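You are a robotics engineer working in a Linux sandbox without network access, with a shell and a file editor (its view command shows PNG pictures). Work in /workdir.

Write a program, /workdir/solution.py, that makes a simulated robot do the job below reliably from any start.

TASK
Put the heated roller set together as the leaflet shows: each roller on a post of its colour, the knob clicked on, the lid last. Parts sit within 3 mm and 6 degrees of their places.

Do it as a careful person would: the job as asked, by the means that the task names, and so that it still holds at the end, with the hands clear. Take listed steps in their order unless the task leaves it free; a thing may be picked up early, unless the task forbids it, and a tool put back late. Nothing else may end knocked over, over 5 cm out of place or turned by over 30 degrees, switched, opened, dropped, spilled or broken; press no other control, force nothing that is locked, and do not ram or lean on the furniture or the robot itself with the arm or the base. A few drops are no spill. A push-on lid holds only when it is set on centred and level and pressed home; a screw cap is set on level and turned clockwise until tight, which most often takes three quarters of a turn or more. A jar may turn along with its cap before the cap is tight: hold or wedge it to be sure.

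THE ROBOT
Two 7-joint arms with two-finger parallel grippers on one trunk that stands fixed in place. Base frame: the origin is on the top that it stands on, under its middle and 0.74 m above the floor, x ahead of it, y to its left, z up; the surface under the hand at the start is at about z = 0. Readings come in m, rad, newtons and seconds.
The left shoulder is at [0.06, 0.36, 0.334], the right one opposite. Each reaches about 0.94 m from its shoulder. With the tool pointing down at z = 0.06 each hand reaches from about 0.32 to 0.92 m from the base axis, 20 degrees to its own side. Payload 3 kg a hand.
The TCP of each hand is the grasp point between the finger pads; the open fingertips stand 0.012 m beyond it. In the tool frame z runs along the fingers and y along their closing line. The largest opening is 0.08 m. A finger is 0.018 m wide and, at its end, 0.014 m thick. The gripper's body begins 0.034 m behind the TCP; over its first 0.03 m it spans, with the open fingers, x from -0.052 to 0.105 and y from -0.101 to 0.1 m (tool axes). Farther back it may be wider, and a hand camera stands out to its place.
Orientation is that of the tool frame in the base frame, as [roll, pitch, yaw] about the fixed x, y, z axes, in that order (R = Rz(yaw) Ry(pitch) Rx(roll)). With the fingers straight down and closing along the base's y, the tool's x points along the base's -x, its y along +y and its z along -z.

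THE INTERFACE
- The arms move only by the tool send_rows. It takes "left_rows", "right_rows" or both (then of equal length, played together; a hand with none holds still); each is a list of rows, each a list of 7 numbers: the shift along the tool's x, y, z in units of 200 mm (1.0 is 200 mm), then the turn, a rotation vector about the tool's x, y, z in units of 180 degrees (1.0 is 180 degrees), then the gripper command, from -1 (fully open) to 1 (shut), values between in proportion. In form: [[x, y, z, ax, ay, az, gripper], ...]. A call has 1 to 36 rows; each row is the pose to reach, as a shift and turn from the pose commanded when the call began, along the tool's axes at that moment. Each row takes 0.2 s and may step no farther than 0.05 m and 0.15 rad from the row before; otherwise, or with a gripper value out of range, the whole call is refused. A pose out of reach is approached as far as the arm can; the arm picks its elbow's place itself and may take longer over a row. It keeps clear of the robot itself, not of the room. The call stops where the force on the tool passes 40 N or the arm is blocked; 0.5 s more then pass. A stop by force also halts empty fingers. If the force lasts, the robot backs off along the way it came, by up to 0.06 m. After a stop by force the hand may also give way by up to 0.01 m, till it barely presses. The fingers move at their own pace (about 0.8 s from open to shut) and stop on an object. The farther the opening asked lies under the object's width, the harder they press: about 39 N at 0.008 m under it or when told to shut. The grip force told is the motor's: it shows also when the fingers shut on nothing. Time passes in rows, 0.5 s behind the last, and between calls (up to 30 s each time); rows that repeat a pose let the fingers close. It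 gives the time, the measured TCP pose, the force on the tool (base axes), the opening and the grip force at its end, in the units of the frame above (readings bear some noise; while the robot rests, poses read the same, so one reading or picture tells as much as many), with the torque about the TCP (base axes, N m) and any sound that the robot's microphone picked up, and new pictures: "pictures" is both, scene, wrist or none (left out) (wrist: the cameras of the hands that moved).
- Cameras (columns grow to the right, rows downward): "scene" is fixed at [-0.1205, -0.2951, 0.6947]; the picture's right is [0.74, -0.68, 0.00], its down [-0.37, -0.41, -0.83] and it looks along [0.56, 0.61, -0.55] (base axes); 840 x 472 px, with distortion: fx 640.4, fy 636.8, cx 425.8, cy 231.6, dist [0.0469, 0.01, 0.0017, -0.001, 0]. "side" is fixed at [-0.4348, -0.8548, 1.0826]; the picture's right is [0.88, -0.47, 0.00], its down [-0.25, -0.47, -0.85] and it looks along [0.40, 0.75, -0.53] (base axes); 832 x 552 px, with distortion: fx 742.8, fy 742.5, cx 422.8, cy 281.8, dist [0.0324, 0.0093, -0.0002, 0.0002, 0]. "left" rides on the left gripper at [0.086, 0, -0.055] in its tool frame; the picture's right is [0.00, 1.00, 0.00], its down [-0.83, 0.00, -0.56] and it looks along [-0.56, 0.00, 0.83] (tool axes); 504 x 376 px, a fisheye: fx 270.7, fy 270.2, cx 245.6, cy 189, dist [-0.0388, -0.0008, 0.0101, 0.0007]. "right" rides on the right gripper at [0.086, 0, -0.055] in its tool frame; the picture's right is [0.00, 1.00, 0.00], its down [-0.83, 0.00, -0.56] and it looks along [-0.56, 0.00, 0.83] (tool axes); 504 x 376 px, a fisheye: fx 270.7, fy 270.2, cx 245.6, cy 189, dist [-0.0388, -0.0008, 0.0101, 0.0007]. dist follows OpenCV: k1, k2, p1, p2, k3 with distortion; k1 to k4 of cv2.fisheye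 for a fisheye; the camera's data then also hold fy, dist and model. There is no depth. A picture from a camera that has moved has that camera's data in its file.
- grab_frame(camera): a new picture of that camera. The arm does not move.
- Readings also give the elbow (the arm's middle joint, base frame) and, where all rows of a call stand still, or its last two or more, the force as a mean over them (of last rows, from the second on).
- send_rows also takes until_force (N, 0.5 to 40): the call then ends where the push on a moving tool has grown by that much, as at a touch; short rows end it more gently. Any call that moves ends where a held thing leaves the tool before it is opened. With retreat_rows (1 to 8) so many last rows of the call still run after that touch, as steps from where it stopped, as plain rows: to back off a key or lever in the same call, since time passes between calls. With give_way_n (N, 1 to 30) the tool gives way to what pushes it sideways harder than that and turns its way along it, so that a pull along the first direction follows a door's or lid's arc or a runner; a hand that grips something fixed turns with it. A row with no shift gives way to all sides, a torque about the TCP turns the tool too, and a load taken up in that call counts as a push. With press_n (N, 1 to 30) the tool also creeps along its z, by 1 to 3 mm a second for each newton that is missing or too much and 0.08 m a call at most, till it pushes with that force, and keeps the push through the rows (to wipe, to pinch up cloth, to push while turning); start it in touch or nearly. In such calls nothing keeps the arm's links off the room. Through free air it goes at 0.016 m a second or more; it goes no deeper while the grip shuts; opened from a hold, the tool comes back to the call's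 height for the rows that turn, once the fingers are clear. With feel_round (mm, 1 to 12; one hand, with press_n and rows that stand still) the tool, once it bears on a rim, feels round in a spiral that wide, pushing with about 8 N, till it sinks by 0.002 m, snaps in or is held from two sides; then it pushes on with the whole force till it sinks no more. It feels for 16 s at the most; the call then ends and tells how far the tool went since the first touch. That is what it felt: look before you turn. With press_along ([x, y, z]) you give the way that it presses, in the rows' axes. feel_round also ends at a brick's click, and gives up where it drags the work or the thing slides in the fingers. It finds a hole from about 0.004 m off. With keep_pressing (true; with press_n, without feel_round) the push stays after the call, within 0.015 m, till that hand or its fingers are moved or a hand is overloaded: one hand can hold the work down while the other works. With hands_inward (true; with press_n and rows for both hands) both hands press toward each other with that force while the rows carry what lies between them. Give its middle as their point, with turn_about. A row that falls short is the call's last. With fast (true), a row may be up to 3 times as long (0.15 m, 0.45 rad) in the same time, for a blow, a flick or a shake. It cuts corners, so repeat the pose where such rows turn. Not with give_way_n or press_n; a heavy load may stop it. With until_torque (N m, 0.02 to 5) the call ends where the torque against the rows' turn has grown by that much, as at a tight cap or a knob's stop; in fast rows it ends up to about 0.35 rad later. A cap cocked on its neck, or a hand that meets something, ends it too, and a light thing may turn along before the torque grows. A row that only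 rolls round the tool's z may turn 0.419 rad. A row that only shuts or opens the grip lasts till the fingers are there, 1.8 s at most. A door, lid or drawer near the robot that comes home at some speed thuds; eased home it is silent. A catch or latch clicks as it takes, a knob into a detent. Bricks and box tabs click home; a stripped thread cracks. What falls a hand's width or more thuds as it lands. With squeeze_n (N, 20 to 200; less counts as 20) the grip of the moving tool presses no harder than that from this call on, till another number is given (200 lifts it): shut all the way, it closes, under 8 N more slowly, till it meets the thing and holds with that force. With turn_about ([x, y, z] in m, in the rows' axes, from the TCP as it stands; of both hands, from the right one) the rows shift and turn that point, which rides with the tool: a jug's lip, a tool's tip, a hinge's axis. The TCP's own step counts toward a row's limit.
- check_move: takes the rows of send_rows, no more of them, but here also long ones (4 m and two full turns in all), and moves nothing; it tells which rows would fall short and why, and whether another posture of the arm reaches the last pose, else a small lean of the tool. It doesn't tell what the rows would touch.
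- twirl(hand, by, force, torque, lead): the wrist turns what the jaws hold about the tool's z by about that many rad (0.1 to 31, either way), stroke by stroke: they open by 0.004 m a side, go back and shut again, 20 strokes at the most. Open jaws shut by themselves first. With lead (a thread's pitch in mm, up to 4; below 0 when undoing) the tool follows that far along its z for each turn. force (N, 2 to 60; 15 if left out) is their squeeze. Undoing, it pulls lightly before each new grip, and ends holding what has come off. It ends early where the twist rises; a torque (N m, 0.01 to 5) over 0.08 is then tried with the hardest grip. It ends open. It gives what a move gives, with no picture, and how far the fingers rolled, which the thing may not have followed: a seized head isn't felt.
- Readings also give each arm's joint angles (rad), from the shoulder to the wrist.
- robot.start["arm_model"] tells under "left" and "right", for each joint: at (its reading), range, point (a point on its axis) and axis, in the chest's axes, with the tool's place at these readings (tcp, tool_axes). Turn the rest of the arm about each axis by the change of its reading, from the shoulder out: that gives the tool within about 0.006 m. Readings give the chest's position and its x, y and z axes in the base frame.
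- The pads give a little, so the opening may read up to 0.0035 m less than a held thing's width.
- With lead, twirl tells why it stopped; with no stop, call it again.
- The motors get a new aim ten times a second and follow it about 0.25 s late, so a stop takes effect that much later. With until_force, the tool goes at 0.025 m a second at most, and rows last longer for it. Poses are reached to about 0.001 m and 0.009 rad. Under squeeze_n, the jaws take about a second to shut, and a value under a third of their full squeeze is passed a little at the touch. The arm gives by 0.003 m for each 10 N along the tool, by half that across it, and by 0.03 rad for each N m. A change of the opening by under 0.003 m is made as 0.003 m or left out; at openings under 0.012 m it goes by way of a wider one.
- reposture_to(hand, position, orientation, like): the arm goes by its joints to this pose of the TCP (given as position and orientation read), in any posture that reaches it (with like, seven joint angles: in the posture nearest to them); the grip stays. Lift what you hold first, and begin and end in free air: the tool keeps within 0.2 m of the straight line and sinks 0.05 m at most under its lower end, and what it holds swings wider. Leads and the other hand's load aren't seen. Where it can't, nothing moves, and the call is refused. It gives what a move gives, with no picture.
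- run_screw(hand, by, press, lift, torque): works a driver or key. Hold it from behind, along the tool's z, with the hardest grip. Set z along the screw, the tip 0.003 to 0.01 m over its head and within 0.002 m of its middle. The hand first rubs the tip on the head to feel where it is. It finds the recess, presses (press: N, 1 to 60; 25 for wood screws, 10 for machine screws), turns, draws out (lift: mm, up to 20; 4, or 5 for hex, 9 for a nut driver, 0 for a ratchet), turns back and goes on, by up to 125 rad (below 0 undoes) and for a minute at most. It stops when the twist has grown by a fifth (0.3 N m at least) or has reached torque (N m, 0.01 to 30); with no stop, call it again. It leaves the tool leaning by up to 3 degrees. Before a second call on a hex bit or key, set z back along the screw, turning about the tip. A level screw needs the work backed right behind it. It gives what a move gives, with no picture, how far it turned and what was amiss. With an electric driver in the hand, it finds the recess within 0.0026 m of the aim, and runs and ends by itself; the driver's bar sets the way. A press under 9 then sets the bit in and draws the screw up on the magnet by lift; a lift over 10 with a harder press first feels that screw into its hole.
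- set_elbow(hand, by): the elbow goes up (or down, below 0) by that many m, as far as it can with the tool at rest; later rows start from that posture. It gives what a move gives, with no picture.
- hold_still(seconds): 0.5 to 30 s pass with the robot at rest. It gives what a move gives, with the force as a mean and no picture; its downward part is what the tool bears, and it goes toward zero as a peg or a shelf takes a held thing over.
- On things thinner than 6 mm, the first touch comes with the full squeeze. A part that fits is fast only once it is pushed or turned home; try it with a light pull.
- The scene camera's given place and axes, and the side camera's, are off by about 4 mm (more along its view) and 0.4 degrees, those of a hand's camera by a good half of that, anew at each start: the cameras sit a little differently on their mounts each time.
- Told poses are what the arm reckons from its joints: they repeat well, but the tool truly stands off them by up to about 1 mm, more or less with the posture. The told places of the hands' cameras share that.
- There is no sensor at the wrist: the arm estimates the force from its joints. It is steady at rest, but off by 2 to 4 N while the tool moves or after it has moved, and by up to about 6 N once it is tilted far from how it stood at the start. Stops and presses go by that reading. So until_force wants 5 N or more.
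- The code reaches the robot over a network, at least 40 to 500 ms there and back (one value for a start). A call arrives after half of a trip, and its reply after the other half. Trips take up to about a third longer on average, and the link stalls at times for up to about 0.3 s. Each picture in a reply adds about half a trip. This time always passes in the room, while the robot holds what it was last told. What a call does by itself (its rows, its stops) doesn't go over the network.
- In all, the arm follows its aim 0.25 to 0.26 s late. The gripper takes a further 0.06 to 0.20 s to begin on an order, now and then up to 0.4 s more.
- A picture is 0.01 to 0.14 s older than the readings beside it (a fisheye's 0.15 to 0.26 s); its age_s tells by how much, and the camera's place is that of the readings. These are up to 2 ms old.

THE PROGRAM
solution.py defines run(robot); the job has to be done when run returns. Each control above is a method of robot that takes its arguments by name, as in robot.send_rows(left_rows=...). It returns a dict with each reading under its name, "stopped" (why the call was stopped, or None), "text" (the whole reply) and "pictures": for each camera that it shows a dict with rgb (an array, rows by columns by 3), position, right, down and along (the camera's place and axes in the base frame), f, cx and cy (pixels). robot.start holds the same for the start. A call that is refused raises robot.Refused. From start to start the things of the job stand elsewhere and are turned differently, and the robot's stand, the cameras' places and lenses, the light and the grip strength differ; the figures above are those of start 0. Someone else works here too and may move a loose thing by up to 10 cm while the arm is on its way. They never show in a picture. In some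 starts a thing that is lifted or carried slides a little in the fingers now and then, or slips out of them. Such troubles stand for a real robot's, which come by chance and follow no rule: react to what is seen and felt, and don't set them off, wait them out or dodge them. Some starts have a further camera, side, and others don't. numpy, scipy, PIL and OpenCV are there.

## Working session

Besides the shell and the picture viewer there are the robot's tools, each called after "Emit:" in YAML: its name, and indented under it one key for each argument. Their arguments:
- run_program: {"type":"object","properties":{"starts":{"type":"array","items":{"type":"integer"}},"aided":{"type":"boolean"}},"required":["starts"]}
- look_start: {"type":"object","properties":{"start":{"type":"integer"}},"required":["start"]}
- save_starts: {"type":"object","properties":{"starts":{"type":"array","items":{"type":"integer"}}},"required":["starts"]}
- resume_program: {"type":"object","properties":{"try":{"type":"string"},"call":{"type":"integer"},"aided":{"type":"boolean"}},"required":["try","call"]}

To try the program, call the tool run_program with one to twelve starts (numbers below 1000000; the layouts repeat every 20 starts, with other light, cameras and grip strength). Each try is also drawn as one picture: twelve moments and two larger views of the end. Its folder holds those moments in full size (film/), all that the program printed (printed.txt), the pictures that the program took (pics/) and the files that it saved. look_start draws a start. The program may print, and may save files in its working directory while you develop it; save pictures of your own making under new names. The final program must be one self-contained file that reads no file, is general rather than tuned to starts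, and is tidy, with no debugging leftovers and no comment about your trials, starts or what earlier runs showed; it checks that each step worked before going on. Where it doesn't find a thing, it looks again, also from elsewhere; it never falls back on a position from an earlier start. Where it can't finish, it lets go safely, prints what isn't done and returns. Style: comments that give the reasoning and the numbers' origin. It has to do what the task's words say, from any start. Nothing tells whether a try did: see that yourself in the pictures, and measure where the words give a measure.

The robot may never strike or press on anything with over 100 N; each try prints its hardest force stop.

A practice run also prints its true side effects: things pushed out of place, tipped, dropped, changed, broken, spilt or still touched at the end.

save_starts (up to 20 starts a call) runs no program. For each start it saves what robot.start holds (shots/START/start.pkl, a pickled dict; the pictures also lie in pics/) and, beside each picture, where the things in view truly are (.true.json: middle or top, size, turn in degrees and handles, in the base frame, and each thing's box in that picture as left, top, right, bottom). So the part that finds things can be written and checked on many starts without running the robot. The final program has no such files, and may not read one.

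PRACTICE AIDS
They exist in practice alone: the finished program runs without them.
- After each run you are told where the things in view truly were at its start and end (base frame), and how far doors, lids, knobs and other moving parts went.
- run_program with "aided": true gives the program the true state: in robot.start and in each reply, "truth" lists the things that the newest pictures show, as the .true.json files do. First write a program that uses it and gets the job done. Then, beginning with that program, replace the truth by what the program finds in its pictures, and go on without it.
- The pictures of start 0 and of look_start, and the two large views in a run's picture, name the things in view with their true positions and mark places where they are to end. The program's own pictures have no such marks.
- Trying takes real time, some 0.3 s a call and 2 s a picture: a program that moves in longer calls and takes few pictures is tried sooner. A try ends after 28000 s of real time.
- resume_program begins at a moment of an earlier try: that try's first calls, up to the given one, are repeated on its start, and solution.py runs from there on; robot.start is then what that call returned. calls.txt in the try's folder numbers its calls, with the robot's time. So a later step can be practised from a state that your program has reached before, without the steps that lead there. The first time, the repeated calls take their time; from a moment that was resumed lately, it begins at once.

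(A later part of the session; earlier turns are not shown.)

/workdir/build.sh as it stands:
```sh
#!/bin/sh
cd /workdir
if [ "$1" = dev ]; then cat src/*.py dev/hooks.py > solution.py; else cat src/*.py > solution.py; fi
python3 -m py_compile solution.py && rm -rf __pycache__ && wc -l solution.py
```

```bash
cd /workdir; cat src/d_plan*
```

```text
# ------------------------------------------------------------------ planning

APPROACH_GAP = 10 * MM    # the fingers come down this much wider than the part
RELEASE_GAP = 5 * MM      # and leave it with this much, to stay off its neighbours
CRUISE = 0.18             # at this height of the tool a held part clears the set
STOP_COST = 6             # setting a part down to take it anew is as bad as a very awkward grip


class Relief:
    """The height of some solids as a map. The hand goes straight down and up, so the way to
    a pose is free if the hand stands above the map there."""

    CORNER, SHAPE, STEP = np.array([-0.15, -0.35]), (700, 1000), 1.5 * MM

    def __init__(self, pieces):
        heights, sky = np.zeros(self.SHAPE, np.float32), np.array([0.4, 0.4, 1000])
        for solid, T in pieces:
            cells = np.array(self.cells(moved(T, solid.corners)))
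            window = tuple(slice(low, high + 1) for low, high in zip(cells.min(1), cells.max(1)))
            xy = np.dstack(np.mgrid[window]) * self.STEP + self.CORNER
            tops = (1 - solid.entry(T, sky, np.dstack([xy, 0 * xy[..., 0]]), 0)) * sky[2]
            heights[window] = np.maximum(heights[window], tops)
        self.widened = {0: heights}

    def cells(self, points):
        cells = np.clip((points[..., :2] - self.CORNER) / self.STEP + 0.5, 0, np.subtract(self.SHAPE, 1))
        return cells[..., 0].astype(int), cells[..., 1].astype(int)

    def heights(self, points, margin=0):
        """The greatest height within margin of each point."""
        if margin not in self.widened:
            disc = cv2.getStructuringElement(cv2.MORPH_ELLIPSE, (2 * round(margin / self.STEP) + 1,) * 2)
            self.widened[margin] = cv2.dilate(self.widened[0], disc)
        return self.widened[margin][self.cells(points)]

    def room(self, poses, points, margin):
        """How far a body made of these points could sink from each of the poses."""
        rooms = [np.zeros(0)]
        for k in range(0, len(poses), 300):
            some = np.array(poses[k:k + 300])
            places = points @ some[:, :3, :3].transpose(0, 2, 1) + some[:, None, :3, 3]
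            rooms.append((places[..., 2] - self.heights(places, margin)).min(1))
        return np.concatenate(rooms)


def lifted(tools, level):
    """The same poses, raised to that height where they are under it."""
    tools = np.array(tools)
    tools[..., 2, 3] = np.maximum(tools[..., 2, 3], level)
    return tools


def wrist_of(tools):
    """The wrist lies 0.207 m behind the TCP and 0.088 m aside, toward the shoulder (arm model)."""
    along = tools[..., :3, 2]
    point = tools[..., :3, 3] - 0.207 * along
    toward = SHOULDER - point
    return point + 0.088 * unit(toward - along * (toward * along).sum(-1, keepdims=True))


def slack(tools):
    """How far the wrist is from where the elbow is folded shut or stretched (elbow's range)."""
    distance = length(wrist_of(tools) - SHOULDER)
    return np.minimum(distance - 0.222, 0.68 - distance)


def bend(tools):
    """How the wrist is bent in the arm's upright plane, and how far the hand leans out of that plane.
    The elbow is 0.327 m from the shoulder and 0.393 m from the wrist, 12 degrees off the forearm's axis."""
    out, along = wrist_of(tools) - SHOULDER, tools[..., :3, 2]
    distance, ahead = length(out), unit(out * (1, 1, 0))
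    corner = np.arccos(np.clip((distance ** 2 + 0.393 ** 2 - 0.327 ** 2) / (2 * 0.393 * distance), -1, 1))
    forearm = np.arcsin(out[..., 2] / distance) - corner - 12 * DEG
    return forearm - np.arctan2(along[..., 2], (along * ahead).sum(-1)), np.arcsin(np.cross(ahead, along)[..., 2])


def bearings(tools, flipped=False):
    """The direction from the shoulder, and the hand's turn from it as the last joint makes it.
    That joint's range is centred on -45 degrees, or half a turn on with the wrist flipped."""
    out = tools[..., :3, 3] - SHOULDER
    azimuth = np.arctan2(out[..., 1], out[..., 0])
    yaw = np.arctan2(-tools[..., 0, 1], tools[..., 1, 1])
    least = (-45 if flipped else -225) * DEG
    return azimuth, (yaw - azimuth - least) % (360 * DEG) + least


def line(start, end, step):
    """Poses from start to end, at most step or 0.12 rad apart (a row may turn 0.15 rad)."""
    way = twist_of(inverse(start) @ end)
    count = int(max(length(way[:3]) / step, length(way[3:]) / 0.12)) + 1
    return [start @ twist(way * k / count) for k in range(1, count + 1)]


def arc(start, end, flipped):
    """Tool poses from start to end round the shoulder, bulging out where the arm would fold up."""
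    def polar(T):
        azimuth, spin = bearings(T, flipped)
        lean = twist_of(pose(axes=hand_axes(azimuth + spin, 0).T @ T[:3, :3]))[3:]
        return np.r_[azimuth, spin, length((T[:3, 3] - SHOULDER)[:2]), T[2, 3], lean]

    a, b = polar(start), polar(end)
    change = np.abs((b - a) * (1, 0.5, 3, 0, 1, 1, 1)).max()
    poses = []
    for share in np.linspace(0, 1, min(int(change / 0.1) + 2, 13))[1:-1]:
        azimuth, spin, radius, z, *lean = a + share * (b - a)
        out = np.array([np.cos(azimuth), np.sin(azimuth), 0])
        T = pose(SHOULDER * (1, 1, 0) + radius * out + z * UP, hand_axes(azimuth + spin, 0) @ turn(*lean))
        while not flipped and slack(T) < 0.04 * np.sin(np.pi * share) * min(change, 1) and radius < 0.5:
            T, radius = shifted(T, *(3 * MM * out)), radius + 3 * MM
        poses.append(T)
    return [start, *poses, end]


def flight(start, end, flipped, relief, width, load=None):
    """From over start to over end, as low as clears everything, with room for a load (points in the
    tool's frame) that has slid. The empty hand also stays over a roller that someone puts on the deck."""
    points, lowest = (hand_points(width), 0.115) if load is None else (np.vstack([hand_points(width), load]), 0)
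    level = 0
    for _ in range(3):    # the arc changes with its height
        poses = arc(*lifted([start, end], level), flipped)
        dense = np.array(poses[:1] + [T for a, b in zip(poses, poses[1:]) for T in line(a, b, 10 * MM)])
        heights = dense[:, 2, 3] - relief.room(dense, points, 12 * MM) + 14 * MM
        level = max(level, heights.max(), lowest - (dense[:, 2, :3] @ points.T).min())
    return list(lifted(poses, level))


def crowding(tools, opening, relief):
    """The fee for how little room the hand has aside and below at these poses; inf if it doesn't fit."""
    fees, hand = np.zeros(len(tools)), hand_points(opening)
    for aside, below, fee in ((1.5, 1.5, np.inf), (3, 1.5, 6), (4.5, 3, 2), (9, 4, 1)):
        todo = np.flatnonzero(np.isfinite(fees))
        fees[todo[relief.room(tools[todo], hand, aside * MM) < below * MM]] += fee
    return fees


def mistrust(tools, barred):
    """The fee for poses within 25 mm and 15 degrees of ones that didn't work out."""
    return sum(15 * (np.abs((tools - T) * (1, 1, 1, 10)).max((1, 2)) < 0.25) for T in barred)


def grip_costs(kind, places, relief, barred, seats=False):
    """For each place of a part and each grip, how awkward the hand stands; inf if it can't."""
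    tools = np.array(places)[:, None] @ kind.grips
    lean, spin = np.arccos(np.clip(-tools[..., 2, 2], -1, 1)), bearings(tools)[1]
    costs = (lean / (25 * DEG)) ** 2 + ((spin + 15 * DEG) / (100 * DEG)) ** 2
    # The fingers pass the part only if they are level. The last joint turns from -209 to 119 degrees.
    fine = (lean < 62 * DEG) & (np.abs(tools[..., 2, 1]) < 0.3) & (np.abs(spin + 45 * DEG) < 150 * DEG)
    tools, costs = tools[fine], costs[fine]
    reach = np.min([slack(lifted(tools, level)) for level in np.linspace(0, CRUISE, 7)], axis=0)
    # By twisting, the arm gets a little nearer than that, which is a last resort.
    costs += 2 * ramp(reach, 0.025, 0) + 5 * (reach < 0) + 10 * ramp(reach, 0, -0.03)
    costs[(reach < -0.03) | (wrist_of(tools)[:, 2] < 0.17)] = np.inf    # the forearm stays over the set
    # The wrist bends back by 33 degrees at most. Low over the table, a lean to the side winds it up.
    back, aside = bend(tools)
    costs += 8 * ramp(back, -27 * DEG, -40 * DEG) + (0 if seats else np.abs(aside) / (15 * DEG))
    costs += mistrust(tools, barred)
    widths = np.broadcast_to(kind.widths, fine.shape)[fine]
    for width in np.unique(widths):
        todo = (widths == width) & np.isfinite(costs)
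        costs[todo] += crowding(tools[todo], width + (RELEASE_GAP if seats else APPROACH_GAP), relief)
    table = np.full(fine.shape, np.inf)
    table[fine] = costs
    return table


class Move:
    """Take a part by a grip (the tool's pose in its frame) and bring it to a place."""

    def __init__(self, part, grip, width, place, cost=0, final=False, rough=False):
        self.part, self.grip, self.width, self.place = part, grip, width, place
        self.cost, self.final, self.rough = cost, final, rough
        self.ends = [part.T @ grip, place @ grip]


def cheapest(moves):
    return min(filter(None, moves), key=lambda move: move.cost, default=None)


def plan(part, seat, relief, spots, barred):
    """The best first move toward the seat. Without spots it is straight there, by a grip that suits
    both ends. With them it is to a spot, in a pose from which the part can go on (set upright, say);
    with no seat, any pose will do."""
    kind = part.kind
    twins = kind.twins if kind.round else kind.twins[:1]    # the other grips are listed from both sides
    here = grip_costs(kind, [part.T @ twin for twin in twins], relief, barred) + kind.costs
    if np.isinf(here).all():
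        return None

    def best(places, costs):
        totals = here.min(0) + costs
        place, grip = np.unravel_index(totals.argmin(), totals.shape)
        if np.isfinite(totals[place, grip]):
            twin = twins[here[:, grip].argmin()]
            return Move(part, twin @ kind.grips[grip], kind.widths[grip], places[place] @ inverse(twin),
                        totals[place, grip], final=not spots)

    seats = [] if seat is None else [seat @ twin for twin in kind.twins]
    finish = grip_costs(kind, seats, relief, barred, seats=True) if seats else np.zeros((1, 1))
    if not spots:
        return best(seats, finish) if seats else None
    for rests in (kind.rests[:1], kind.rests):
        places = np.array([pose(spot, turn(z=bearings(pose(spot))[0] + yaw * DEG)) @ rest
                           for spot in spots for yaw in range(0, 360, 45) for rest in rests])
        table = grip_costs(kind, places, relief, barred) + 3 * length(places[:, None, :3, 3] - part.centre)
        table[relief.room(places, kind.points, 12 * MM) < -1 * MM] = np.inf
        onward = finish
        for _ in range(2):    # a part that lies upside down takes two stops
            onward = table + (table + kind.costs + onward.min(0)).min(1, keepdims=True) + STOP_COST
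            move = best(places, onward)
            if move:
                return move


def rough_grips(part, relief, barred):
    """Grips and their widths on the top of a part from any side, however it lies, best first.
    The fingers turn it square as they shut, so they only serve to get it into the open."""
    corners = moved(part.T, part.kind.corners) - part.centre
    top = Relief(part.pieces).heights(part.centre, 6 * MM)
    point = np.r_[part.centre[:2], max(top - 4 * MM, part.centre[2] + corners[:, 2].min() + 17 * MM)]
    grips, leans = [], np.arange(-30, 51, 5)
    for yaw in np.arange(0, 360, 15) * DEG:
        tools = np.array([pose(point, hand_axes(yaw, lean * DEG)) for lean in leans])
        width = 2 * np.abs(corners @ tools[0, :3, 1]).max()
        costs = width / 0.01 + np.abs(leans) / 20 + mistrust(tools, barred)
        costs += crowding(tools, width + APPROACH_GAP, relief)
        grips += [(cost, inverse(part.T) @ T, width) for cost, T in zip(costs, tools)
                  if np.isfinite(cost) and width + APPROACH_GAP < 0.08]
    return [(grip, width) for _, grip, width in sorted(grips, key=first)]


def rough_moves(part, grip, width, relief, spot):
    """Moves by that grip to the spot, with any turn, and with the part as it lay or a little tipped."""
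    for tip, yaw in itertools.product((0, 10, -10), range(0, 360, 30)):
        axes = turn(z=yaw * DEG) @ (part.T @ grip)[:3, :3] @ turn(y=tip * DEG) @ grip[:3, :3].T
        move = Move(part, grip, width, pose(spot) @ part.kind.resting(axes), rough=True)
        if relief.room(move.ends[1:], hand_points(width + APPROACH_GAP), 9 * MM)[0] > -3 * MM:
            yield move
```

```bash
cd /workdir; cat src/e_arm*; cat dev/hooks.py
```

```text
# ------------------------------------------------------------------ moving

class Arm:
    """Rows count from the commanded pose. They are worked out from the measured one, so a
    second, short move to the same pose takes out the servo's error."""

    def __init__(self, robot, side):
        self.robot, self.side = robot, side
        self.opening = 0.08
        self.holding = None    # the width of what is in the fingers
        self.clicked = False   # something was heard to snap home
        self.flipped = False   # the wrist is turned over
        self.read(robot.start)

    def read(self, reply):
        self.reply = reply
        axes = Rotation.from_euler("xyz", reply[self.side + "_orientation"]).as_matrix()
        self.tool = pose(reply[self.side + "_position"], axes)
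        self.width = reply[self.side + "_width"]
        sounds = reply["text"].partition("heard")[2]
        self.clicked |= "snap" in sounds or "click" in sounds

    def rows(self, poses):
        ways = [twist_of(inverse(self.tool) @ T) for T in poses]
        grip = float(np.clip(1 - self.opening / 0.04, -1, 1))
        return {self.side + "_rows": [[*(way[:3] / 0.2).tolist(), *(way[3:] / np.pi).tolist(), grip] for way in ways]}

    def send(self, poses, **options):
        """Play some poses. Tells whether a touch ended them."""
        self.read(self.robot.send_rows(**self.rows(poses), **options))
        stopped = self.reply["stopped"]
        if self.holding and ("left the tool" in (stopped or "") or self.width < self.holding - 5 * MM):
            self.holding = None
            raise Trouble("the part slipped out of the fingers")
        if stopped and "until_force" not in options:
            raise Trouble(stopped)
        miss = twist_of(inverse(self.tool) @ poses[-1])
        if not stopped and (length(miss[:3]) > 10 * MM or length(miss[3:]) > 5 * DEG):
            raise Trouble("the arm fell short")
        return bool(stopped)

    def follow(self, poses, step=30 * MM, **options):
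        """Pass through the poses, in calls that stay under half a turn."""
        for _ in range(20):
            steps = [(k, T) for k, ends in enumerate(zip([self.tool] + poses, poses)) for T in line(*ends, step)]
            most = 36 if options else 24
            touched = self.send([T for _, T in steps[:most]], **options)
            if touched or len(steps) <= most:
                return touched
            poses = poses[steps[most][0]:]
        raise Trouble("the arm doesn't arrive")

    def go(self, target, step=20 * MM):
        self.follow([target], step)

    def travel(self, poses):
        """Rise to the first pose in a call of its own, since the arm cuts corners, and follow the others."""
        if poses[0][2, 3] > self.tool[2, 3] + 3 * MM:
            self.go(poses[0])
        self.follow(poses[1:])

    def feel(self, target, force, step):
        """Go until something pushes back. Short steps make a soft touch."""
        return self.follow([target], step, until_force=force)

    def grip(self, opening):
        self.opening, self.holding = opening, None
        self.send([self.tool])

    def picture(self):
        """The fisheye's picture is up to 0.26 s old, so rest before it is taken."""
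        self.send([self.tool], pictures="wrist")
        return self.reply["pictures"][self.side]

    def reaches(self, poses):
        try:
            return "every row is in reach" in self.robot.check_move(**self.rows(poses))["text"]
        except self.robot.Refused:    # too many turns
            return False

    @property
    def twisted(self):
        """The arm picks its elbow as it goes; the two roll joints can wind up toward their limits."""
        joints = self.reply[self.side + "_joint angles"]
        return max(abs(joints[2]), abs(joints[4])) > 0.9

    def reposture(self, target, flipped):
        """Go to the target with both roll joints straight, or with the forearm rolled nearly half a turn."""
        like = [0.2, 0, 2.3, 2.7, -0.4, 0] if flipped else [-0.5, 0, 2.75, 0, 0.85, 0]
        self.read(self.robot.reposture_to(
            hand=self.side, position=target[:3, 3].tolist(),
            orientation=Rotation.from_matrix(target[:3, :3]).as_euler("xyz").tolist(),
            like=[-float(bearings(target)[0]), *like]))
        self.flipped = flipped


# ---- development hooks (not part of the final program)
import builtins, pickle, time, traceback
LOG = open('log.txt', 'w')
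def log(*a): builtins.print(*a, file=LOG, flush=True)
def print(*a): log('PRINT #%d' % NCALL[0], *a); builtins.print(*a)
np.set_printoptions(precision=1, suppress=True, linewidth=200)
def tw(T): return twist_of(T) * ([1000] * 3 + [1 / DEG] * 3)
def wrap(cls, name, after=None, before=None):
    f = getattr(cls, name) if cls else globals()[name]
    def g(*a, **k):
        s = before(*a, **k) if before else None
        r = f(*a, **k)
        if after: after(r, s, *a, **k)
        return r
    setattr(cls, name, g) if cls else globals().__setitem__(name, g)
NCALL = [0]; RAWFIT = fit
class Proxy:
    def __init__(s, r): s._r = r; s.start = r.start; s.Refused = r.Refused
    def __getattr__(s, n):
        f = getattr(s._r, n)
        def g(**k):
            NCALL[0] += 1; r = f(**k)
            if n == 'check_move' and 'every row is in reach' not in r['text']: log('  CHECK', r['text'].partition('(row')[2][:110])
            if n == 'reposture_to': log('  REPOSTURE', r['left_joint angles'])
            if n == 'send_rows' and r['stopped'] and ('until_force' not in k or 'left the' in r['stopped']): log('STOPPED #%d' % NCALL[0], r['stopped'], r['left_position'], r['left_width'], r['text'].partition('heard')[2][:60])
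            return r
        return g
def _send(r, s, arm, poses, **o):
    e = arm.tool[:3, 3] - poses[-1][:3, 3]
    log('  #%d t%.0f n%d' % (NCALL[0], arm.reply['clock'], len(poses)), arm.tool[:3, 3] * 1000, 'err', e * 1000, 'w%.1f' % (arm.width * 1000), 'F', np.array(arm.reply[arm.side + '_contact_force']), 'q', np.array(arm.reply[arm.side + '_joint angles'][2:]), o or '', 'STOP' if r else '', arm.reply['text'].partition('heard')[2][:40].strip())
wrap(Arm, 'send', _send)
def _state(job):
    sc = job.scene
    return dict(n=NCALL[0], tool=job.arm.tool, width=job.arm.width, mount=job.mount, fixed=[(t.kind.name, t.T) for t in sc.fixed] if sc else [], parts=[(t.kind.name, t.T) for t in sc.parts] if sc else [],
                load=job.part and (sc.parts.index(job.part), job.held), spots=sc and sc.spots, board=sc and sc.board.kind.corners, clicked=sc and sc.clicked)
def _look(v, s, job):
    stage = (['other'] + [f.name for f in traceback.extract_stack() if f.name in ('survey', 'find_base', 'pick', 'aim_at', 'carry_out')])[-1]
    p = job.arm.reply['pictures']['left']
    pic = dict({k: p[k] for k in ('f', 'fy', 'cx', 'cy', 'dist')}, png=cv2.imencode('.png', np.uint8(p['rgb']))[1].tobytes())
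    pickle.dump(dict(_state(job), stage=stage, pic=pic), open('looks.pkl', 'ab'))
wrap(Job, 'look', _look)
def _fit(r, T0, thing, views, others, frame, *a, **k):
    names = [f.name for f in traceback.extract_stack()]
    if 'update' not in names:
        log('    fit', thing.kind.name, '%.2f %d' % (r[0] / thing.kind.shown, r[1]), 'at', thing.T[:3, 3] * 1000, 'by', tw(inverse(frame) @ thing.T @ inverse(T0) @ frame))
wrap(None, 'fit', _fit, lambda thing, *a, **k: thing.T)
def _parts(r, t, sc, views, least):
    log('PARTS', r, '%.1fs' % (time.process_time() - t), len(views))
    loose = sc.left_to_do()[1]
    for p in sc.parts:
        q = Thing(p.kind, p.T); sh, n = RAWFIT(q, views, sc.others(p), pose(p.centre), SEEN, (2,))
        log('    part', p.kind.name, p.centre * 1000, 'tilt %.0f yaw %.0f' % (np.arccos(np.clip(p.T[2, 2], -1, 1)) / DEG, np.arctan2(p.T[1, 0], p.T[0, 0]) / DEG), '%.2f %d' % (sh / p.kind.shown, n), 'loose' if p in loose else 'seated')
wrap(Scene, 'update', _parts, lambda *a: time.process_time())
def _lean(T): return 'yaw %.0f lean %.0f' % (sum(bearings(T)) / DEG, np.arctan2(T[2, 0], -T[2, 2]) / DEG)
def _move(m, t, sc, *a):
    if not m: return log('MOVE-NONE #%d' % NCALL[0])
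    log('MOVE #%d' % NCALL[0], m.part.kind.name, (m.part.centre * 1000).round(), _lean(m.ends[0]), '->', (moved(m.place, m.part.kind.centre) * 1000).round(), _lean(m.ends[1]), 'final' if m.final else 'STAGE', 'cost %.1f w%.0f' % (m.cost, m.width * 1000), 'tcp', (m.grip[:3, 3] * 1000).round(), '%.1fs' % (time.process_time() - t))
wrap(Scene, 'next_move', _move, lambda *a: time.process_time())
wrap(Job, 'rough_move', lambda m, t, job: (log('ROUGH flipped', job.arm.flipped), _move(m, t, job.scene)), lambda *a: time.process_time())
wrap(Job, 'find_base', lambda r, s, job: log('BASE', tw(r[0].T), 'mount', tw(inverse(pose([.086,0,-.055],Rotation.from_matrix(np.array([[0,1,0],[-.8274,0,-.5617],[-.5617,0,.8274]]).T).as_matrix())) @ job.mount)))
wrap(Scene, 'lay_out', lambda r, s, sc, v: log('SPOTS', len(sc.spots)))
import os
START = int(os.getcwd().rpartition('start')[2]) if 'start' in os.getcwd() else 0
RNG = np.random.default_rng(START)
DROPS = {1: (('purple', 'teal', 'orange'), .3, 4), 2: (('clip',), .5, 4), 3: (('knob', 'tin'), .5, 4), 4: (('lid',), .7, 2)}.get(START // 1000)
_fly = Job.fly; NDROP = [0]
def fly(job, target):
    caller = traceback.extract_stack()[-2].name
    if not (DROPS and job.part and caller == 'carry_out' and job.part.kind.name.split()[0] in DROPS[0] and NDROP[0] < DROPS[2] and RNG.random() < DROPS[1]):
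        return _fly(job, target)
    NDROP[0] += 1; arm = job.arm; route = job.route(target)
    up = line(arm.tool, route[0], .02); on = [T for a, b in zip(route, route[1:]) for T in line(a, b, .03)]
    if RNG.random() < .35: poses, k = up, min(len(up) - 1, 1)
    else:
        arm.go(route[0]); k = RNG.integers(len(on))
        if k > 20: arm.send(on[:k - 10]); on, k = on[k - 10:], 10
        poses = on[:k + 4]
    rows = arm.rows(poses)
    for row in rows['left_rows'][k:]: row[6] = float(np.clip(1 - (arm.width + .008) / .04, -1, 1))
    arm.read(job.robot.send_rows(**rows))
    log('DROP #%d' % NCALL[0], job.part.kind.name, 'at', poses[min(k + 1, len(poses) - 1)][:3, 3] * 1000, _lean(arm.tool), arm.reply['text'].partition('heard')[2][:20].strip())
    arm.holding = None; arm.send([arm.tool] * 3) if False else None
    arm.opening = arm.width; arm.send([arm.tool] * 3); arm.opening = 0
    raise Trouble('the part slipped out of the fingers')
Job.fly = fly
_advance = Job.advance
class Done(BaseException): pass
def advance(job):
    if DROPS and START < 4000:
        seats, loose = job.scene.left_to_do()
        if not any(k.name.split()[0] in DROPS[0] for k, _ in seats) and len(job.scene.parts) == 19 and not any(job.scene.lies_on_base(p) for p in loose):
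            job.survey()
            if not any(k.name.split()[0] in DROPS[0] for k, _ in job.scene.left_to_do()[0]): raise Done
    _advance(job)
Job.advance = advance
_run = run
def run(robot):
    t = time.time(); import os; log('CWD', os.getcwd(), robot.start['pictures']['left']['f'])
    try: _run(Proxy(robot))
    except Done: print('STAGE DONE, drops', NDROP[0])
    except Exception: log(traceback.format_exc()); builtins.print(traceback.format_exc()[-600:])
    log('END calls', NCALL[0], 'cpu %.0f real %.0f' % (time.process_time(), time.time() - t))
```

```bash
cd /workdir; cat src/f_job*
```

```text
# ------------------------------------------------------------------ what is where

def lookout(azimuth, radius, spin, lean, z=0.26):
    """A pose of the hand round the shoulder, in degrees and m."""
    out = np.array([np.cos(azimuth * DEG), np.sin(azimuth * DEG), 0])
    return pose(SHOULDER * (1, 1, 0) + radius * out + z * UP, hand_axes((azimuth + spin) * DEG, lean * DEG))


# The first sweep sees all that the arm works on from two sides; the others are for what it misses.
SWEEPS = [[lookout(azimuth, 0.35, 0, 30) for azimuth in (50, 20, -10, -40)],
          [lookout(azimuth, 0.44, 0, 10, 0.24) for azimuth in (-50, -15, 20, 55)],
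          [lookout(azimuth, 0.36, spin, 10, 0.22)
           for azimuth, spin in ((40, -90), (0, -90), (-35, -90), (-35, 90), (5, 90))]]
HOME = lookout(-20, 0.36, -15, 15)
# With the wrist flipped, the upright hand gets 0.1 m nearer to the shoulder, but it can't rise far.
FLIPPED_HOME = lookout(-30, 0.33, 180, 12, 0.15)

# How far off a pose may be: of a part that was seen before, one that is only guessed (both keep to
# what they stand on), one that may lean on something, and one in the fingers (tool axes; the pads
# fix y and two turns, and a slide goes along z or about y).
SEEN = spread((2, 2, 0.2), (0.2, 0.2, 4))
GUESSED = spread((8, 8, 0.2), (0.2, 0.2, 25))
TUMBLED = spread((10, 10, 12), (25, 25, 25))
HELD = spread((1.5, 0.7, 3), (0.5, 2.5, 0.7))

SPOT_RADII = (0.36, 0.46, 0.56)    # from the shoulder: the farther out, the more the hand can lean back

# A match has a support of about 1. Things that merely lie alike get up to 0.5.
SURE, LIKELY = 0.72, 0.55


class Scene:
    """What the program knows of the table."""

    def __init__(self, base):
        self.base = base
        self.fixed = [base, Thing(LEAFLET, base.T)]
        self.board = self.plank((-900, -900), (900, 900))    # until the parts show its size
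        self.parts = []
        self.spots = []    # bare places to set a part down on
        self.clicked = False

    def plank(self, low, high):
        solid = Solid(box((low[0], high[0]), (low[1], high[1]), (-60, -BASE_HEIGHT / MM)))
        return Thing(Kind("board", [solid]), self.base.T)

    def others(self, *parts):
        return [thing for thing in self.fixed + self.parts if thing not in parts]

    def relief(self, *without):
        return Relief([piece for thing in self.others(*without) + [self.board] for piece in thing.pieces])

    def in_seat(self, part, seat):
        """Within the task's 3 mm and 6 degrees."""
        for twin in part.kind.twins:
            off = twist_of(inverse(seat) @ part.T @ twin)
            if length(off[:3]) < 3 * MM and length(off[3:5] if part.kind.round else off[3:]) < 6 * DEG:
                return part.kind is not KNOB or self.clicked
        return False

    def left_to_do(self):
        """The empty seats in the leaflet's order, and the loose parts."""
        seats, loose = [], list(self.parts)
        for kind, seat in SEATS:
            seated = [part for part in loose if part.kind is kind and self.in_seat(part, self.base.T @ seat)]
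            if seated:
                loose.remove(seated[0])
            else:
                seats.append((kind, self.base.T @ seat))
        return seats, loose

    def missing(self, kind):
        return sum(other is kind for other, _ in SEATS) - sum(part.kind is kind for part in self.parts)

    def match(self, part, views, doubt):
        """Fit a copy of the part to the views. Gives its support, the copy, and how many points
        of its outline were in view."""
        copy = Thing(part.kind, part.T)
        share, seen = fit(copy, views, self.others(part), pose(part.centre), doubt)
        return share / part.kind.shown, copy, seen

    def settle(self, kind, T, views, doubt):
        """The best match near a pose, and its score, in which a glimpse counts for little. An outline
        can catch on the wrong edge, so a poor match is tried again turned, and from a little aside."""
        def attempt(T):
            support, part, seen = self.match(Thing(kind, T), views, doubt)
            return support * seen / (seen + 20), part

        tries, middle = [attempt(T)], pose(moved(T, kind.centre))
        if not kind.looks_round(T):
            tries += [attempt(middle @ pose(axes=turn(z=yaw * DEG)) @ inverse(middle) @ T) for yaw in (45, 90, 135)]
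        score, part = max(tries, key=first)
        if 0.25 < score < 0.9:
            tries += [attempt(shifted(part.T, x * MM, y * MM)) for x, y in ((0, 0), (7, 0), (-7, 0), (0, 7), (0, -7))]
        return max(tries, key=first)

    def candidates(self, kind, views):
        """Scored matches in groups from likely to unlikely: in a seat, standing, fallen over, and at last
        leaning or come down on other parts or on the posts. A freer pose has to match better."""
        yield [self.settle(kind, seat, views, SEEN) for other, seat in self.left_to_do()[0] if other is kind]
        floor = Relief([self.board.pieces[0], self.base.pieces[0]]).heights(CELLS)
        for rests, lifts, doubt, fee in ((kind.rests[:1], [0], GUESSED, 0), (kind.rests[1:], [0], GUESSED, 0.05),
                                         (kind.rests, [0, 0.03, 0.055], TUMBLED, 0.15)):
            count = self.missing(kind) + (7 if kind is LID else 3)    # white is common
            poses = [place @ rest for rest in rests for lift in lifts
                     for place in likely_places(kind, rest, views, floor + lift, self.others(), count)]
            yield [(score - fee, part) for score, part in (self.settle(kind, T, views, doubt) for T in poses)]

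    def accept(self, found, least, views):
        for score, part in sorted(found, key=first, reverse=True):
            apart = all(length(part.centre - other.centre) > 0.02 for other in self.parts)
            if score > least and apart and self.missing(part.kind):
                self.parts.append(part)
                if part.kind is TIN:
                    read_label(part, views)

    def update(self, views, least):
        """Check the known parts against the views and look for the others. Tells whether all are found."""
        matches = [self.match(part, views, SEEN) for part in self.parts]
        # A part stays where it was unless it should show there and doesn't; even then that place has a start.
        self.parts = [part for support, part, seen in matches if support > SURE or seen < 20]
        for kind in (PURPLE, TEAL, ORANGE, TIN, LID, CLIP, KNOB):    # the plainest to see come first
            found = [(support + 0.12, part) for support, part, _ in matches if part.kind is kind]
            for group in self.candidates(kind, views) if self.missing(kind) else []:
                found += group
                self.accept(found, SURE, views)
                if not self.missing(kind):
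                    break
            self.accept(found, least, views)
        return len(self.parts) == len(SEATS)

    def lay_out(self, views):
        """Note the board that the set is laid out on, and bare spots on it and beside it."""
        to_base = inverse(self.base.T)
        corners = np.vstack([moved(to_base @ thing.T, thing.kind.corners) for thing in self.parts + [self.base]]) / MM
        self.board = self.plank(corners.min(0) - 25, corners.max(0) + 25)    # its margin
        self.fixed += [Thing(TAB, part.T) for part in self.parts if part.kind is CLIP]
        relief = Relief(self.board.pieces)
        patch = np.dstack(np.meshgrid(*[np.linspace(-0.04, 0.04, 27)] * 2, [0])).reshape(27, 27, 3)
        for azimuth, radius in itertools.product(range(-60, 61, 8), SPOT_RADII):
            spot = lookout(azimuth, radius, 0, 0, 0)[:3, 3]
            under = relief.heights(spot + patch)
            if np.ptp(under) > 3 * MM:
                continue
            # Beside the board the camera has to show a bare table: no colour varies there.
            samples = (view.sample("tint", spot + patch, []) for view in views)
            if under.min() > 3 * MM or any(free.all() and values.std() < 0.04 for values, free in samples):
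                self.spots.append(spot + under.mean() * UP)

    def roomiest_spots(self):
        """The best free spot at each distance from the shoulder."""
        relief = self.relief()

        def clutter(spot):
            near = sum(relief.heights(spot, margin) - spot[2] for margin in (0.03, 0.06, 0.12))
            return near + 0.2 * length(spot - self.base.centre)

        free = [spot for spot in self.spots if relief.heights(spot, 0.03) < spot[2] + 3 * MM]
        rings = [[spot for spot in free if abs(length((spot - SHOULDER)[:2]) - radius) < MM] for radius in SPOT_RADII]
        return [min(ring, key=clutter) for ring in rings if ring]

    def wanted(self):
        """The parts to go on with, and their seat. What has come down on the base goes first, to no seat."""
        ((kind, seat), *_), loose = self.left_to_do()
        strays = [part for part in loose if part.kind is not LID and self.lies_on_base(part)]
        parts = [part for part in loose if part.kind is kind]
        if not parts:
            raise Trouble(f"a {kind.name} is missing")
        return (strays, None) if strays else (parts, seat)

    def next_move(self, barred):
        """A part into the next seat; failing that, to a spot on the way; failing that, a neighbour aside."""
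        (parts, seat), spots = self.wanted(), self.roomiest_spots()
        reliefs = [(part, self.relief(part)) for part in parts]
        move = cheapest(plan(part, seat, relief, [], barred) for part, relief in reliefs)
        if not move or move.cost > STOP_COST + 6:    # a second grip has its cost too
            move = cheapest([move] + [plan(part, seat, relief, spots, barred) for part, relief in reliefs])
        gaps = {other: length(other.centre - parts[0].centre) for other in self.left_to_do()[1]
                if other not in parts and other.kind is not LID}
        for other in sorted(gaps, key=gaps.get):
            if not move and gaps[other] < 0.12:    # within the hand's span
                move = plan(other, None, self.relief(other), spots, barred)
        return move

    def lies_on_base(self, part):
        return np.all(np.abs(moved(inverse(self.base.T), part.centre)[:2]) < BASE.corners.max(0)[:2])


# ------------------------------------------------------------------ the job

# Rounds of seating a part, with a look before each: how far short of its seat it may stop, and the
# shifts to try if it stops sooner, in mm. The seats have about 1 mm of play and rims of 6 mm or more.
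SEARCH = [(limit, [(0, 0)] + [(r * np.cos(a), r * np.sin(a)) for a in np.array(angles) * DEG])
          for limit, r, angles in ((3, 1.0, (90, 270, 0, 180)), (4, 1.7, (45, 225, 135, 315)),
                                   (4, 2.6, range(0, 360, 45)))]


class Job:
    def __init__(self, robot):
        self.robot = robot
        self.arm = Arm(robot, "left")
        # The camera's told place and the tool's disagree by a millimetre or so, differently as the
        # hand turns. So the camera is reckoned from the tool, by a mount that is calibrated later.
        camera = robot.start["pictures"]["left"]
        axes = Rotation.from_matrix(np.transpose([camera[name] for name in ("right", "down", "along")]))
        self.mount = inverse(self.arm.tool) @ pose(camera["position"], axes.as_matrix())
        self.scene = None
        self.barred = []      # tool poses that didn't work out
        self.part = None      # what is in the fingers,
        self.held = None      # its pose in them,
        self.origin = None    # and where it was taken from
        self.setbacks = 0     # since the last move that went well

    # -------------------------------------------------------------- getting about and looking

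    def route(self, target):
        """The way up and across to over the target."""
        arm = self.arm
        relief = self.scene.relief(self.part) if self.scene else Relief([])
        load = moved(self.held, self.part.kind.points) if self.part else None
        return flight(arm.tool, target, arm.flipped, relief, arm.width, load)

    def fly(self, target):
        self.arm.travel(self.route(target))

    def go_home(self, flipped=False):
        """Go home and take a fresh posture. That swings the hand, so it is done over the open
        table or, where a twisted arm can't get there, from as high up as it gets."""
        arm = self.arm
        home = FLIPPED_HOME if arm.flipped else HOME
        routes = [self.route(home) + [home]] + [[lifted(arm.tool, z)] * 2 for z in (0.24, 0.2, 0.16, 0.12)]
        route = next(filter(arm.reaches, routes), None)
        if not route:
            raise Trouble("the hand can't rise")
        arm.travel(route)
        arm.reposture(FLIPPED_HOME if flipped else HOME, flipped)

    def look(self):
        return View(self.arm.picture(), self.arm.tool, self.arm.width, self.mount)

    def look_from(self, T):
        self.fly(T)
        self.arm.go(T)
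        return self.look()

    def sweep(self, poses):
        if self.arm.twisted:
            self.go_home()
        ordered = min(poses, poses[::-1], key=lambda poses: length(poses[0][:3, 3] - self.arm.tool[:3, 3]))
        return [self.look_from(T) for T in ordered]

    def find_base(self):
        """Find the base by its coloured rings, and calibrate the camera's mount on them."""
        views = []
        for poses in SWEEPS:
            views += self.sweep(poses)
            floor = np.full(CELLS.shape[:2], BASE_HEIGHT + 10 * MM)    # on the table or on a board
            bases = [Thing(BASE, T) for T in likely_places(BASE, np.eye(4), views, floor, [], 3)]
            doubt = spread((10, 10, 10), (0.1, 0.1, 5))
            shares = [fit(base, views, [], base.T, doubt, (8, 6, 4, 3))[0] for base in bases]
            if bases and max(shares) > 0.45:
                break
        else:
            raise Trouble("the base isn't to be seen")
        base = bases[np.argmax(shares)]
        # Seen from opposite sides, the mount's error (given as about 2 mm and 0.25 degrees) shows.
        over = base.T[:3, 3] + (0.02, 0, 0.13)
        views += [self.look_from(pose(over + (0, y, 0), hand_axes(yaw * DEG, lean * DEG)))
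                  for y, yaw, lean in ((-0.03, -90, 0), (0, 0, 25), (0.05, 90, 10))]
        share, _ = fit(base, views, [], base.T, spread((5, 5, 3), (0.1, 0.1, 2)), (7, 5, 4, 3, 2, 2),
                       mount=spread((3, 3, 3), (0.3, 0.3, 0.3)))
        if share < 0.6:
            raise Trouble("the base isn't as the leaflet shows it")
        self.mount = inverse(views[0].tool) @ views[0].T
        return base, views

    def survey(self, least=1, views=()):
        """Look over the table in at least so many sweeps, and in more while something is missing or unsure."""
        views = list(views)
        for count, poses in enumerate(SWEEPS, 1):
            if count > 1 or not views:
                views += self.sweep(poses)
            last = count == len(SWEEPS)
            if (last or count >= least) and self.scene.update(views, LIKELY if last else SURE):
                break
        return views

    def reaches(self, move, relief, whole=True):
        """Ask the arm about the way to the part, and on to its place, and up from there."""
        arm, (pick, put) = self.arm, move.ends
        poses = flight(arm.tool, pick, arm.flipped, relief, move.width) + [pick]
        if whole:
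            load = moved(inverse(move.grip), move.part.kind.points)
            poses += flight(pick, put, arm.flipped, relief, move.width, load) + [put]
        return arm.reaches(poses + [lifted(poses[-1], 0.13)])

    def regular_move(self):
        """The planner's best move that the arm agrees to."""
        for _ in range(6):
            move = self.scene.next_move(self.barred)
            if not move:
                return None
            relief = self.scene.relief(move.part)
            for afresh in (self.arm.twisted, True):
                if afresh:
                    self.go_home()
                if self.reaches(move, relief):
                    return move
            self.barred.append(move.ends[self.reaches(move, relief, whole=False)])

    def rough_move(self):
        """Any way to get a wanted part into the open, in either posture."""
        for flipped in (False, True):
            self.go_home(flipped)
            for part, spot in itertools.product(self.scene.wanted()[0], self.scene.roomiest_spots()[:1]):
                relief = self.scene.relief(part)
                for grip, width in rough_grips(part, relief, self.barred):
                    if self.reaches(Move(part, grip, width, part.T), relief, whole=False):
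                        for move in rough_moves(part, grip, width, relief, spot):
                            if self.reaches(move, relief):
                                return move
        raise Trouble(f"no {self.scene.wanted()[0][0].kind.name} can be gripped")

    # -------------------------------------------------------------- handling

    def pick(self, move):
        """Look from just over the part, since it or its neighbours may have been moved, and grip it."""
        arm, scene, part = self.arm, self.scene, move.part
        aim = move.ends[0]
        self.fly(aim)
        arm.opening = move.width + APPROACH_GAP
        bottom = moved(aim, hand_points(arm.opening))[:, 2].min()
        arm.go(shifted(aim, z=max(35 * MM, 0.09 - bottom)))    # a roller on the board is 0.074 m high
        view = self.look()
        support, found, _ = scene.match(part, [view], SEEN)
        if support < (0.5 if self.setbacks < 2 else 0.35):
            scene.parts.remove(part)
            raise Trouble(f"the {part.kind.name} isn't where it was")
        for other in [] if self.setbacks else scene.left_to_do()[1]:
            if other is not part and length(other.centre - part.centre) < 0.16:
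                support, _, seen = scene.match(other, [view], SEEN)
                if support < 0.45 and seen > 40:
                    raise Trouble(f"a {other.kind.name} isn't where it was")
        part.T = found.T
        if part.kind is TIN and read_label(part, [view]):
            raise Trouble("the tin has its label on another side")
        aim = part.T @ move.grip
        arm.go(shifted(aim, z=arm.tool[2, 3] - aim[2, 3]))
        if arm.feel(aim, 8, 5 * MM) and arm.tool[2, 3] > aim[2, 3] + 3 * MM:
            self.barred.append(aim)
            raise Trouble(f"the hand met something beside the {part.kind.name}")
        arm.grip(0)
        if not (8 * MM if move.rough else move.width - 4 * MM) < arm.width < move.width + 2 * MM:    # the pads give
            arm.grip(max(arm.width, move.width) + RELEASE_GAP)
            raise Trouble(f"the fingers didn't close on the {part.kind.name}")
        arm.holding = arm.width
        # The pads centre and square the part; the rest of the hand's error stays in the grip.
        off = twist_of(inverse(arm.tool) @ aim) * (1, 0, 1, 0, 1, 0)
        self.part, self.held, self.origin = part, twist(off) @ inverse(move.grip), part.T

    def hover(self, place):
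        """Bring the held part to over whatever stands in its place, high enough for one that has slid."""
        depth = -self.scene.relief(self.part).room([place], self.part.kind.points, 3 * MM)[0]
        self.arm.go(shifted(place @ inverse(self.held), z=max(depth, 0) + 10 * MM))

    def aim_at(self, place):
        """Look at the held part and at the base in one picture, so that the camera's errors
        drop out. Gives the tool's pose with the part at its place."""
        arm, scene, part = self.arm, self.scene, self.part
        view = self.look()
        part.T = arm.tool @ self.held
        doubt = HELD * (1, 1, 1, 0.1, 0.1, 1) if part.kind is LID else HELD    # the lid hangs level by its weight
        if fit(part, [view], scene.others(part), arm.tool, doubt, (12, 8, 5, 3, 2))[0] > 0.4 * part.kind.shown:
            self.held = inverse(arm.tool) @ part.T
        base = Thing(BASE, scene.base.T)
        doubt = spread((1, 1, 0.3), (0.05, 0.05, 0.1))
        if fit(base, [view], scene.parts, pose(place[:3, 3]), doubt, (4, 3, 2))[0] > 0.5:
            place = base.T @ inverse(scene.base.T) @ place
        return place @ inverse(self.held)

    def seat(self, place):
        """Feel the held part home, shifting it a little where it stops short."""
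        arm = self.arm
        for limit, shifts in SEARCH:
            self.hover(place)
            goal = self.aim_at(place)
            for x, y in np.multiply(shifts, MM):
                arm.go(shifted(goal, x, y, arm.tool[2, 3] - goal[2, 3]))
                for force in (6, 14):
                    arm.feel(shifted(goal, x, y, -5 * MM), force, 2 * MM)
                    if arm.tool[2, 3] < goal[2, 3] + limit * MM:
                        self.part.T = place
                        return
                arm.go(shifted(arm.tool, z=4 * MM))
        self.barred.append(goal)
        raise Trouble(f"the {self.part.kind.name} doesn't go home")

    def click(self, knob):
        """Press the knob until it is heard to snap on, with the shut fingertips since it would slide in
        the grip. The palm lies along the row of rollers. A stop comes late, so longer steps press
        harder than the 40 N that can be asked for; up to 45 N may be needed."""
        arm = self.arm
        top = moved(knob.T, (KNOB.corners[:, 2].max() + 12 * MM) * UP)    # the tips stand 12 mm beyond the TCP
        top = min((pose(top, self.scene.base.T[:3, :3] @ hand_axes(yaw, 0)) for yaw in (0, np.pi)),
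                  key=lambda T: abs(bearings(T)[1]))
        self.fly(top)
        arm.grip(0)
        arm.go(shifted(top, z=10 * MM))
        for force, step in ((15, 2), (25, 1), (34, 1), (40, 1.5), (40, 3)):
            arm.feel(shifted(top, z=-20 * MM), force, step * MM)
            if arm.clicked:
                break
        arm.go(shifted(arm.tool, z=40 * MM), 10 * MM)

    def set_down(self, place):
        arm, scene = self.arm, self.scene
        self.hover(place)
        goal = place @ inverse(self.held)
        touched = arm.feel(shifted(goal, z=-18 * MM), 6, 2 * MM)    # the table is 12 mm under the board
        if not touched or arm.tool[2, 3] > goal[2, 3] + 8 * MM:
            scene.spots = [spot for spot in scene.spots if length(spot - place[:3, 3]) > 0.05]
            raise Trouble(f"the {self.part.kind.name} can't stand there")
        # A touch that comes early means that the part has slid down in the fingers.
        self.part.T = shifted(place, z=min(arm.tool[2, 3] - goal[2, 3] + 1 * MM, 0))

    def let_go(self):
        arm = self.arm
        arm.grip(arm.width + 1 * MM + RELEASE_GAP)
        self.part = None
        arm.go(shifted(arm.tool, z=40 * MM), 10 * MM)

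    def carry_out(self, move):
        arm, scene, part = self.arm, self.scene, move.part
        self.pick(move)
        self.fly(move.place @ inverse(self.held))
        arm.clicked = False
        (self.seat if move.final else self.set_down)(move.place)
        self.let_go()
        if move.final and part.kind is KNOB:
            if not arm.clicked:
                self.click(part)
            scene.clicked = arm.clicked
            if not arm.clicked:
                raise Trouble("the knob doesn't click on")
        if scene.match(part, [self.look()], SEEN)[0] < 0.45:
            raise Trouble(f"the {part.kind.name} didn't stay as it was put")

    def recover(self):
        """Get the hand empty and clear. A held part goes back to where it was taken from, or if that
        has failed, straight down until it rests."""
        arm = self.arm
        if self.part:
            arm.grip(0)
            origin, self.origin = self.origin, None
            if arm.width < 3 * MM:
                self.scene.parts.remove(self.part)
                self.part = None
            elif origin is None:
                arm.feel(shifted(arm.tool, z=-arm.tool[2, 3]), 6, 3 * MM)
                self.part.T = arm.tool @ self.held
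                self.let_go()
            else:
                self.fly(origin @ inverse(self.held))
                self.set_down(origin)
                self.let_go()
        self.go_home()
        arm.grip(0.05)

    # -------------------------------------------------------------- the order of work

    def prepare(self):
        other = Arm(self.robot, "right")    # it waits on its own side
        other.go(pose((0.42, -0.40, max(other.tool[2, 3], 0.33)), DOWN), 40 * MM)
        base, views = self.find_base()
        self.scene = Scene(base)
        self.scene.lay_out(self.survey(2, views))

    def advance(self):
        """Make one move toward filling the next seat. What goes wrong twice running is then tried otherwise."""
        move = self.regular_move() or self.rough_move()
        try:
            self.carry_out(move)
        except Trouble:
            self.barred += move.ends[:1] if self.setbacks else []
            raise
        self.setbacks = 0

    def work(self):
        prepared = troubled = checked = False
        for _ in range(6 * len(SEATS)):
            try:
                if troubled:
                    self.recover()
                    if self.setbacks > 6:
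                        return
                if not prepared:
                    self.prepare()
                elif troubled:
                    self.survey(self.setbacks)
                prepared, troubled = True, False
                seats = self.scene.left_to_do()[0]
                if not seats:
                    return
                if seats[0][0] is LID and not checked:    # the last chance to see that all is in place
                    self.survey()
                    checked = True
                else:
                    self.advance()
            except (Trouble, self.robot.Refused) as trouble:
                print("Setback:", trouble)
                troubled = True
                self.setbacks += 1
                if self.setbacks > 10:
                    return


def run(robot):
    job = Job(robot)
    job.work()
    try:
        job.go_home()
    except (Trouble, robot.Refused) as trouble:
        print("The hand stays where it is:", trouble)
    left = [kind.name for kind, _ in (job.scene.left_to_do()[0] if job.scene else SEATS)]
    print("Not done: " + ", ".join(left) if left else "The set is together.")
```

```bash
cd /workdir; ./build.sh dev; cat dev/digest.py; ls runs | tail -20
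```

```text
1506 solution.py
import sys,re
for run in sys.argv[1:]:
    print('==',run); cur=None
    def flush():
        if cur and (cur['n']>1 or cur['low'] or cur['slide'] or '-v' in sys.argv): print('  ',cur['t'],'| touches',cur['n'],*cur['low'],*cur['slide'])
    if run=='-v': continue
    for l in open('/workdir/runs/%s/log.txt'%run):
        if l.startswith('MOVE-'): print(l.strip())
        elif l.startswith('MOVE'):
            flush(); cur=dict(t=' '.join(l.split())[5:112],n=0,low=[],slide=[],k=l.split()[2],fits=0)
        elif l.startswith(('PRINT','DROP','ROUGH','STOPPED','Trace','END')) or l.startswith('PARTS False'): flush(); cur=None; print(l.strip()[:170])
        elif cur:
            if re.search(r"until_force': (6|14)}.*STOP",l): cur['n']+=1
            if re.search(r"until_force': 8}.*STOP",l): cur['low'].append('TOUCH-ON-PICK')
            m=re.match(r' +fit (\w+)(?: roller)? ([\d.]+) (\d+) at .* by \[(.*)\]',l)
            if m:
                by=[float(x) for x in m[4].split()]
                if float(m[2])<.6 and int(m[3])>25: cur['low'].append('%s:%s/%s'%(m[1],m[2],m[3]))
                if m[1]==cur['k'] and int(m[3])>25 and (max(map(abs,by[:3]))>2.5 or max(map(abs,by[3:5]))>2.5): cur['slide'].append('by'+str(by))
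019_start1
020_start32
020_start33
020_start34
020_start35
021_start34
022_start36
022_start37
022_start38
022_start39
022_start40
022_start41
022_start42
022_start43
022_start44
022_start45
023_start36
024_start43
025_start43
026_start43
```

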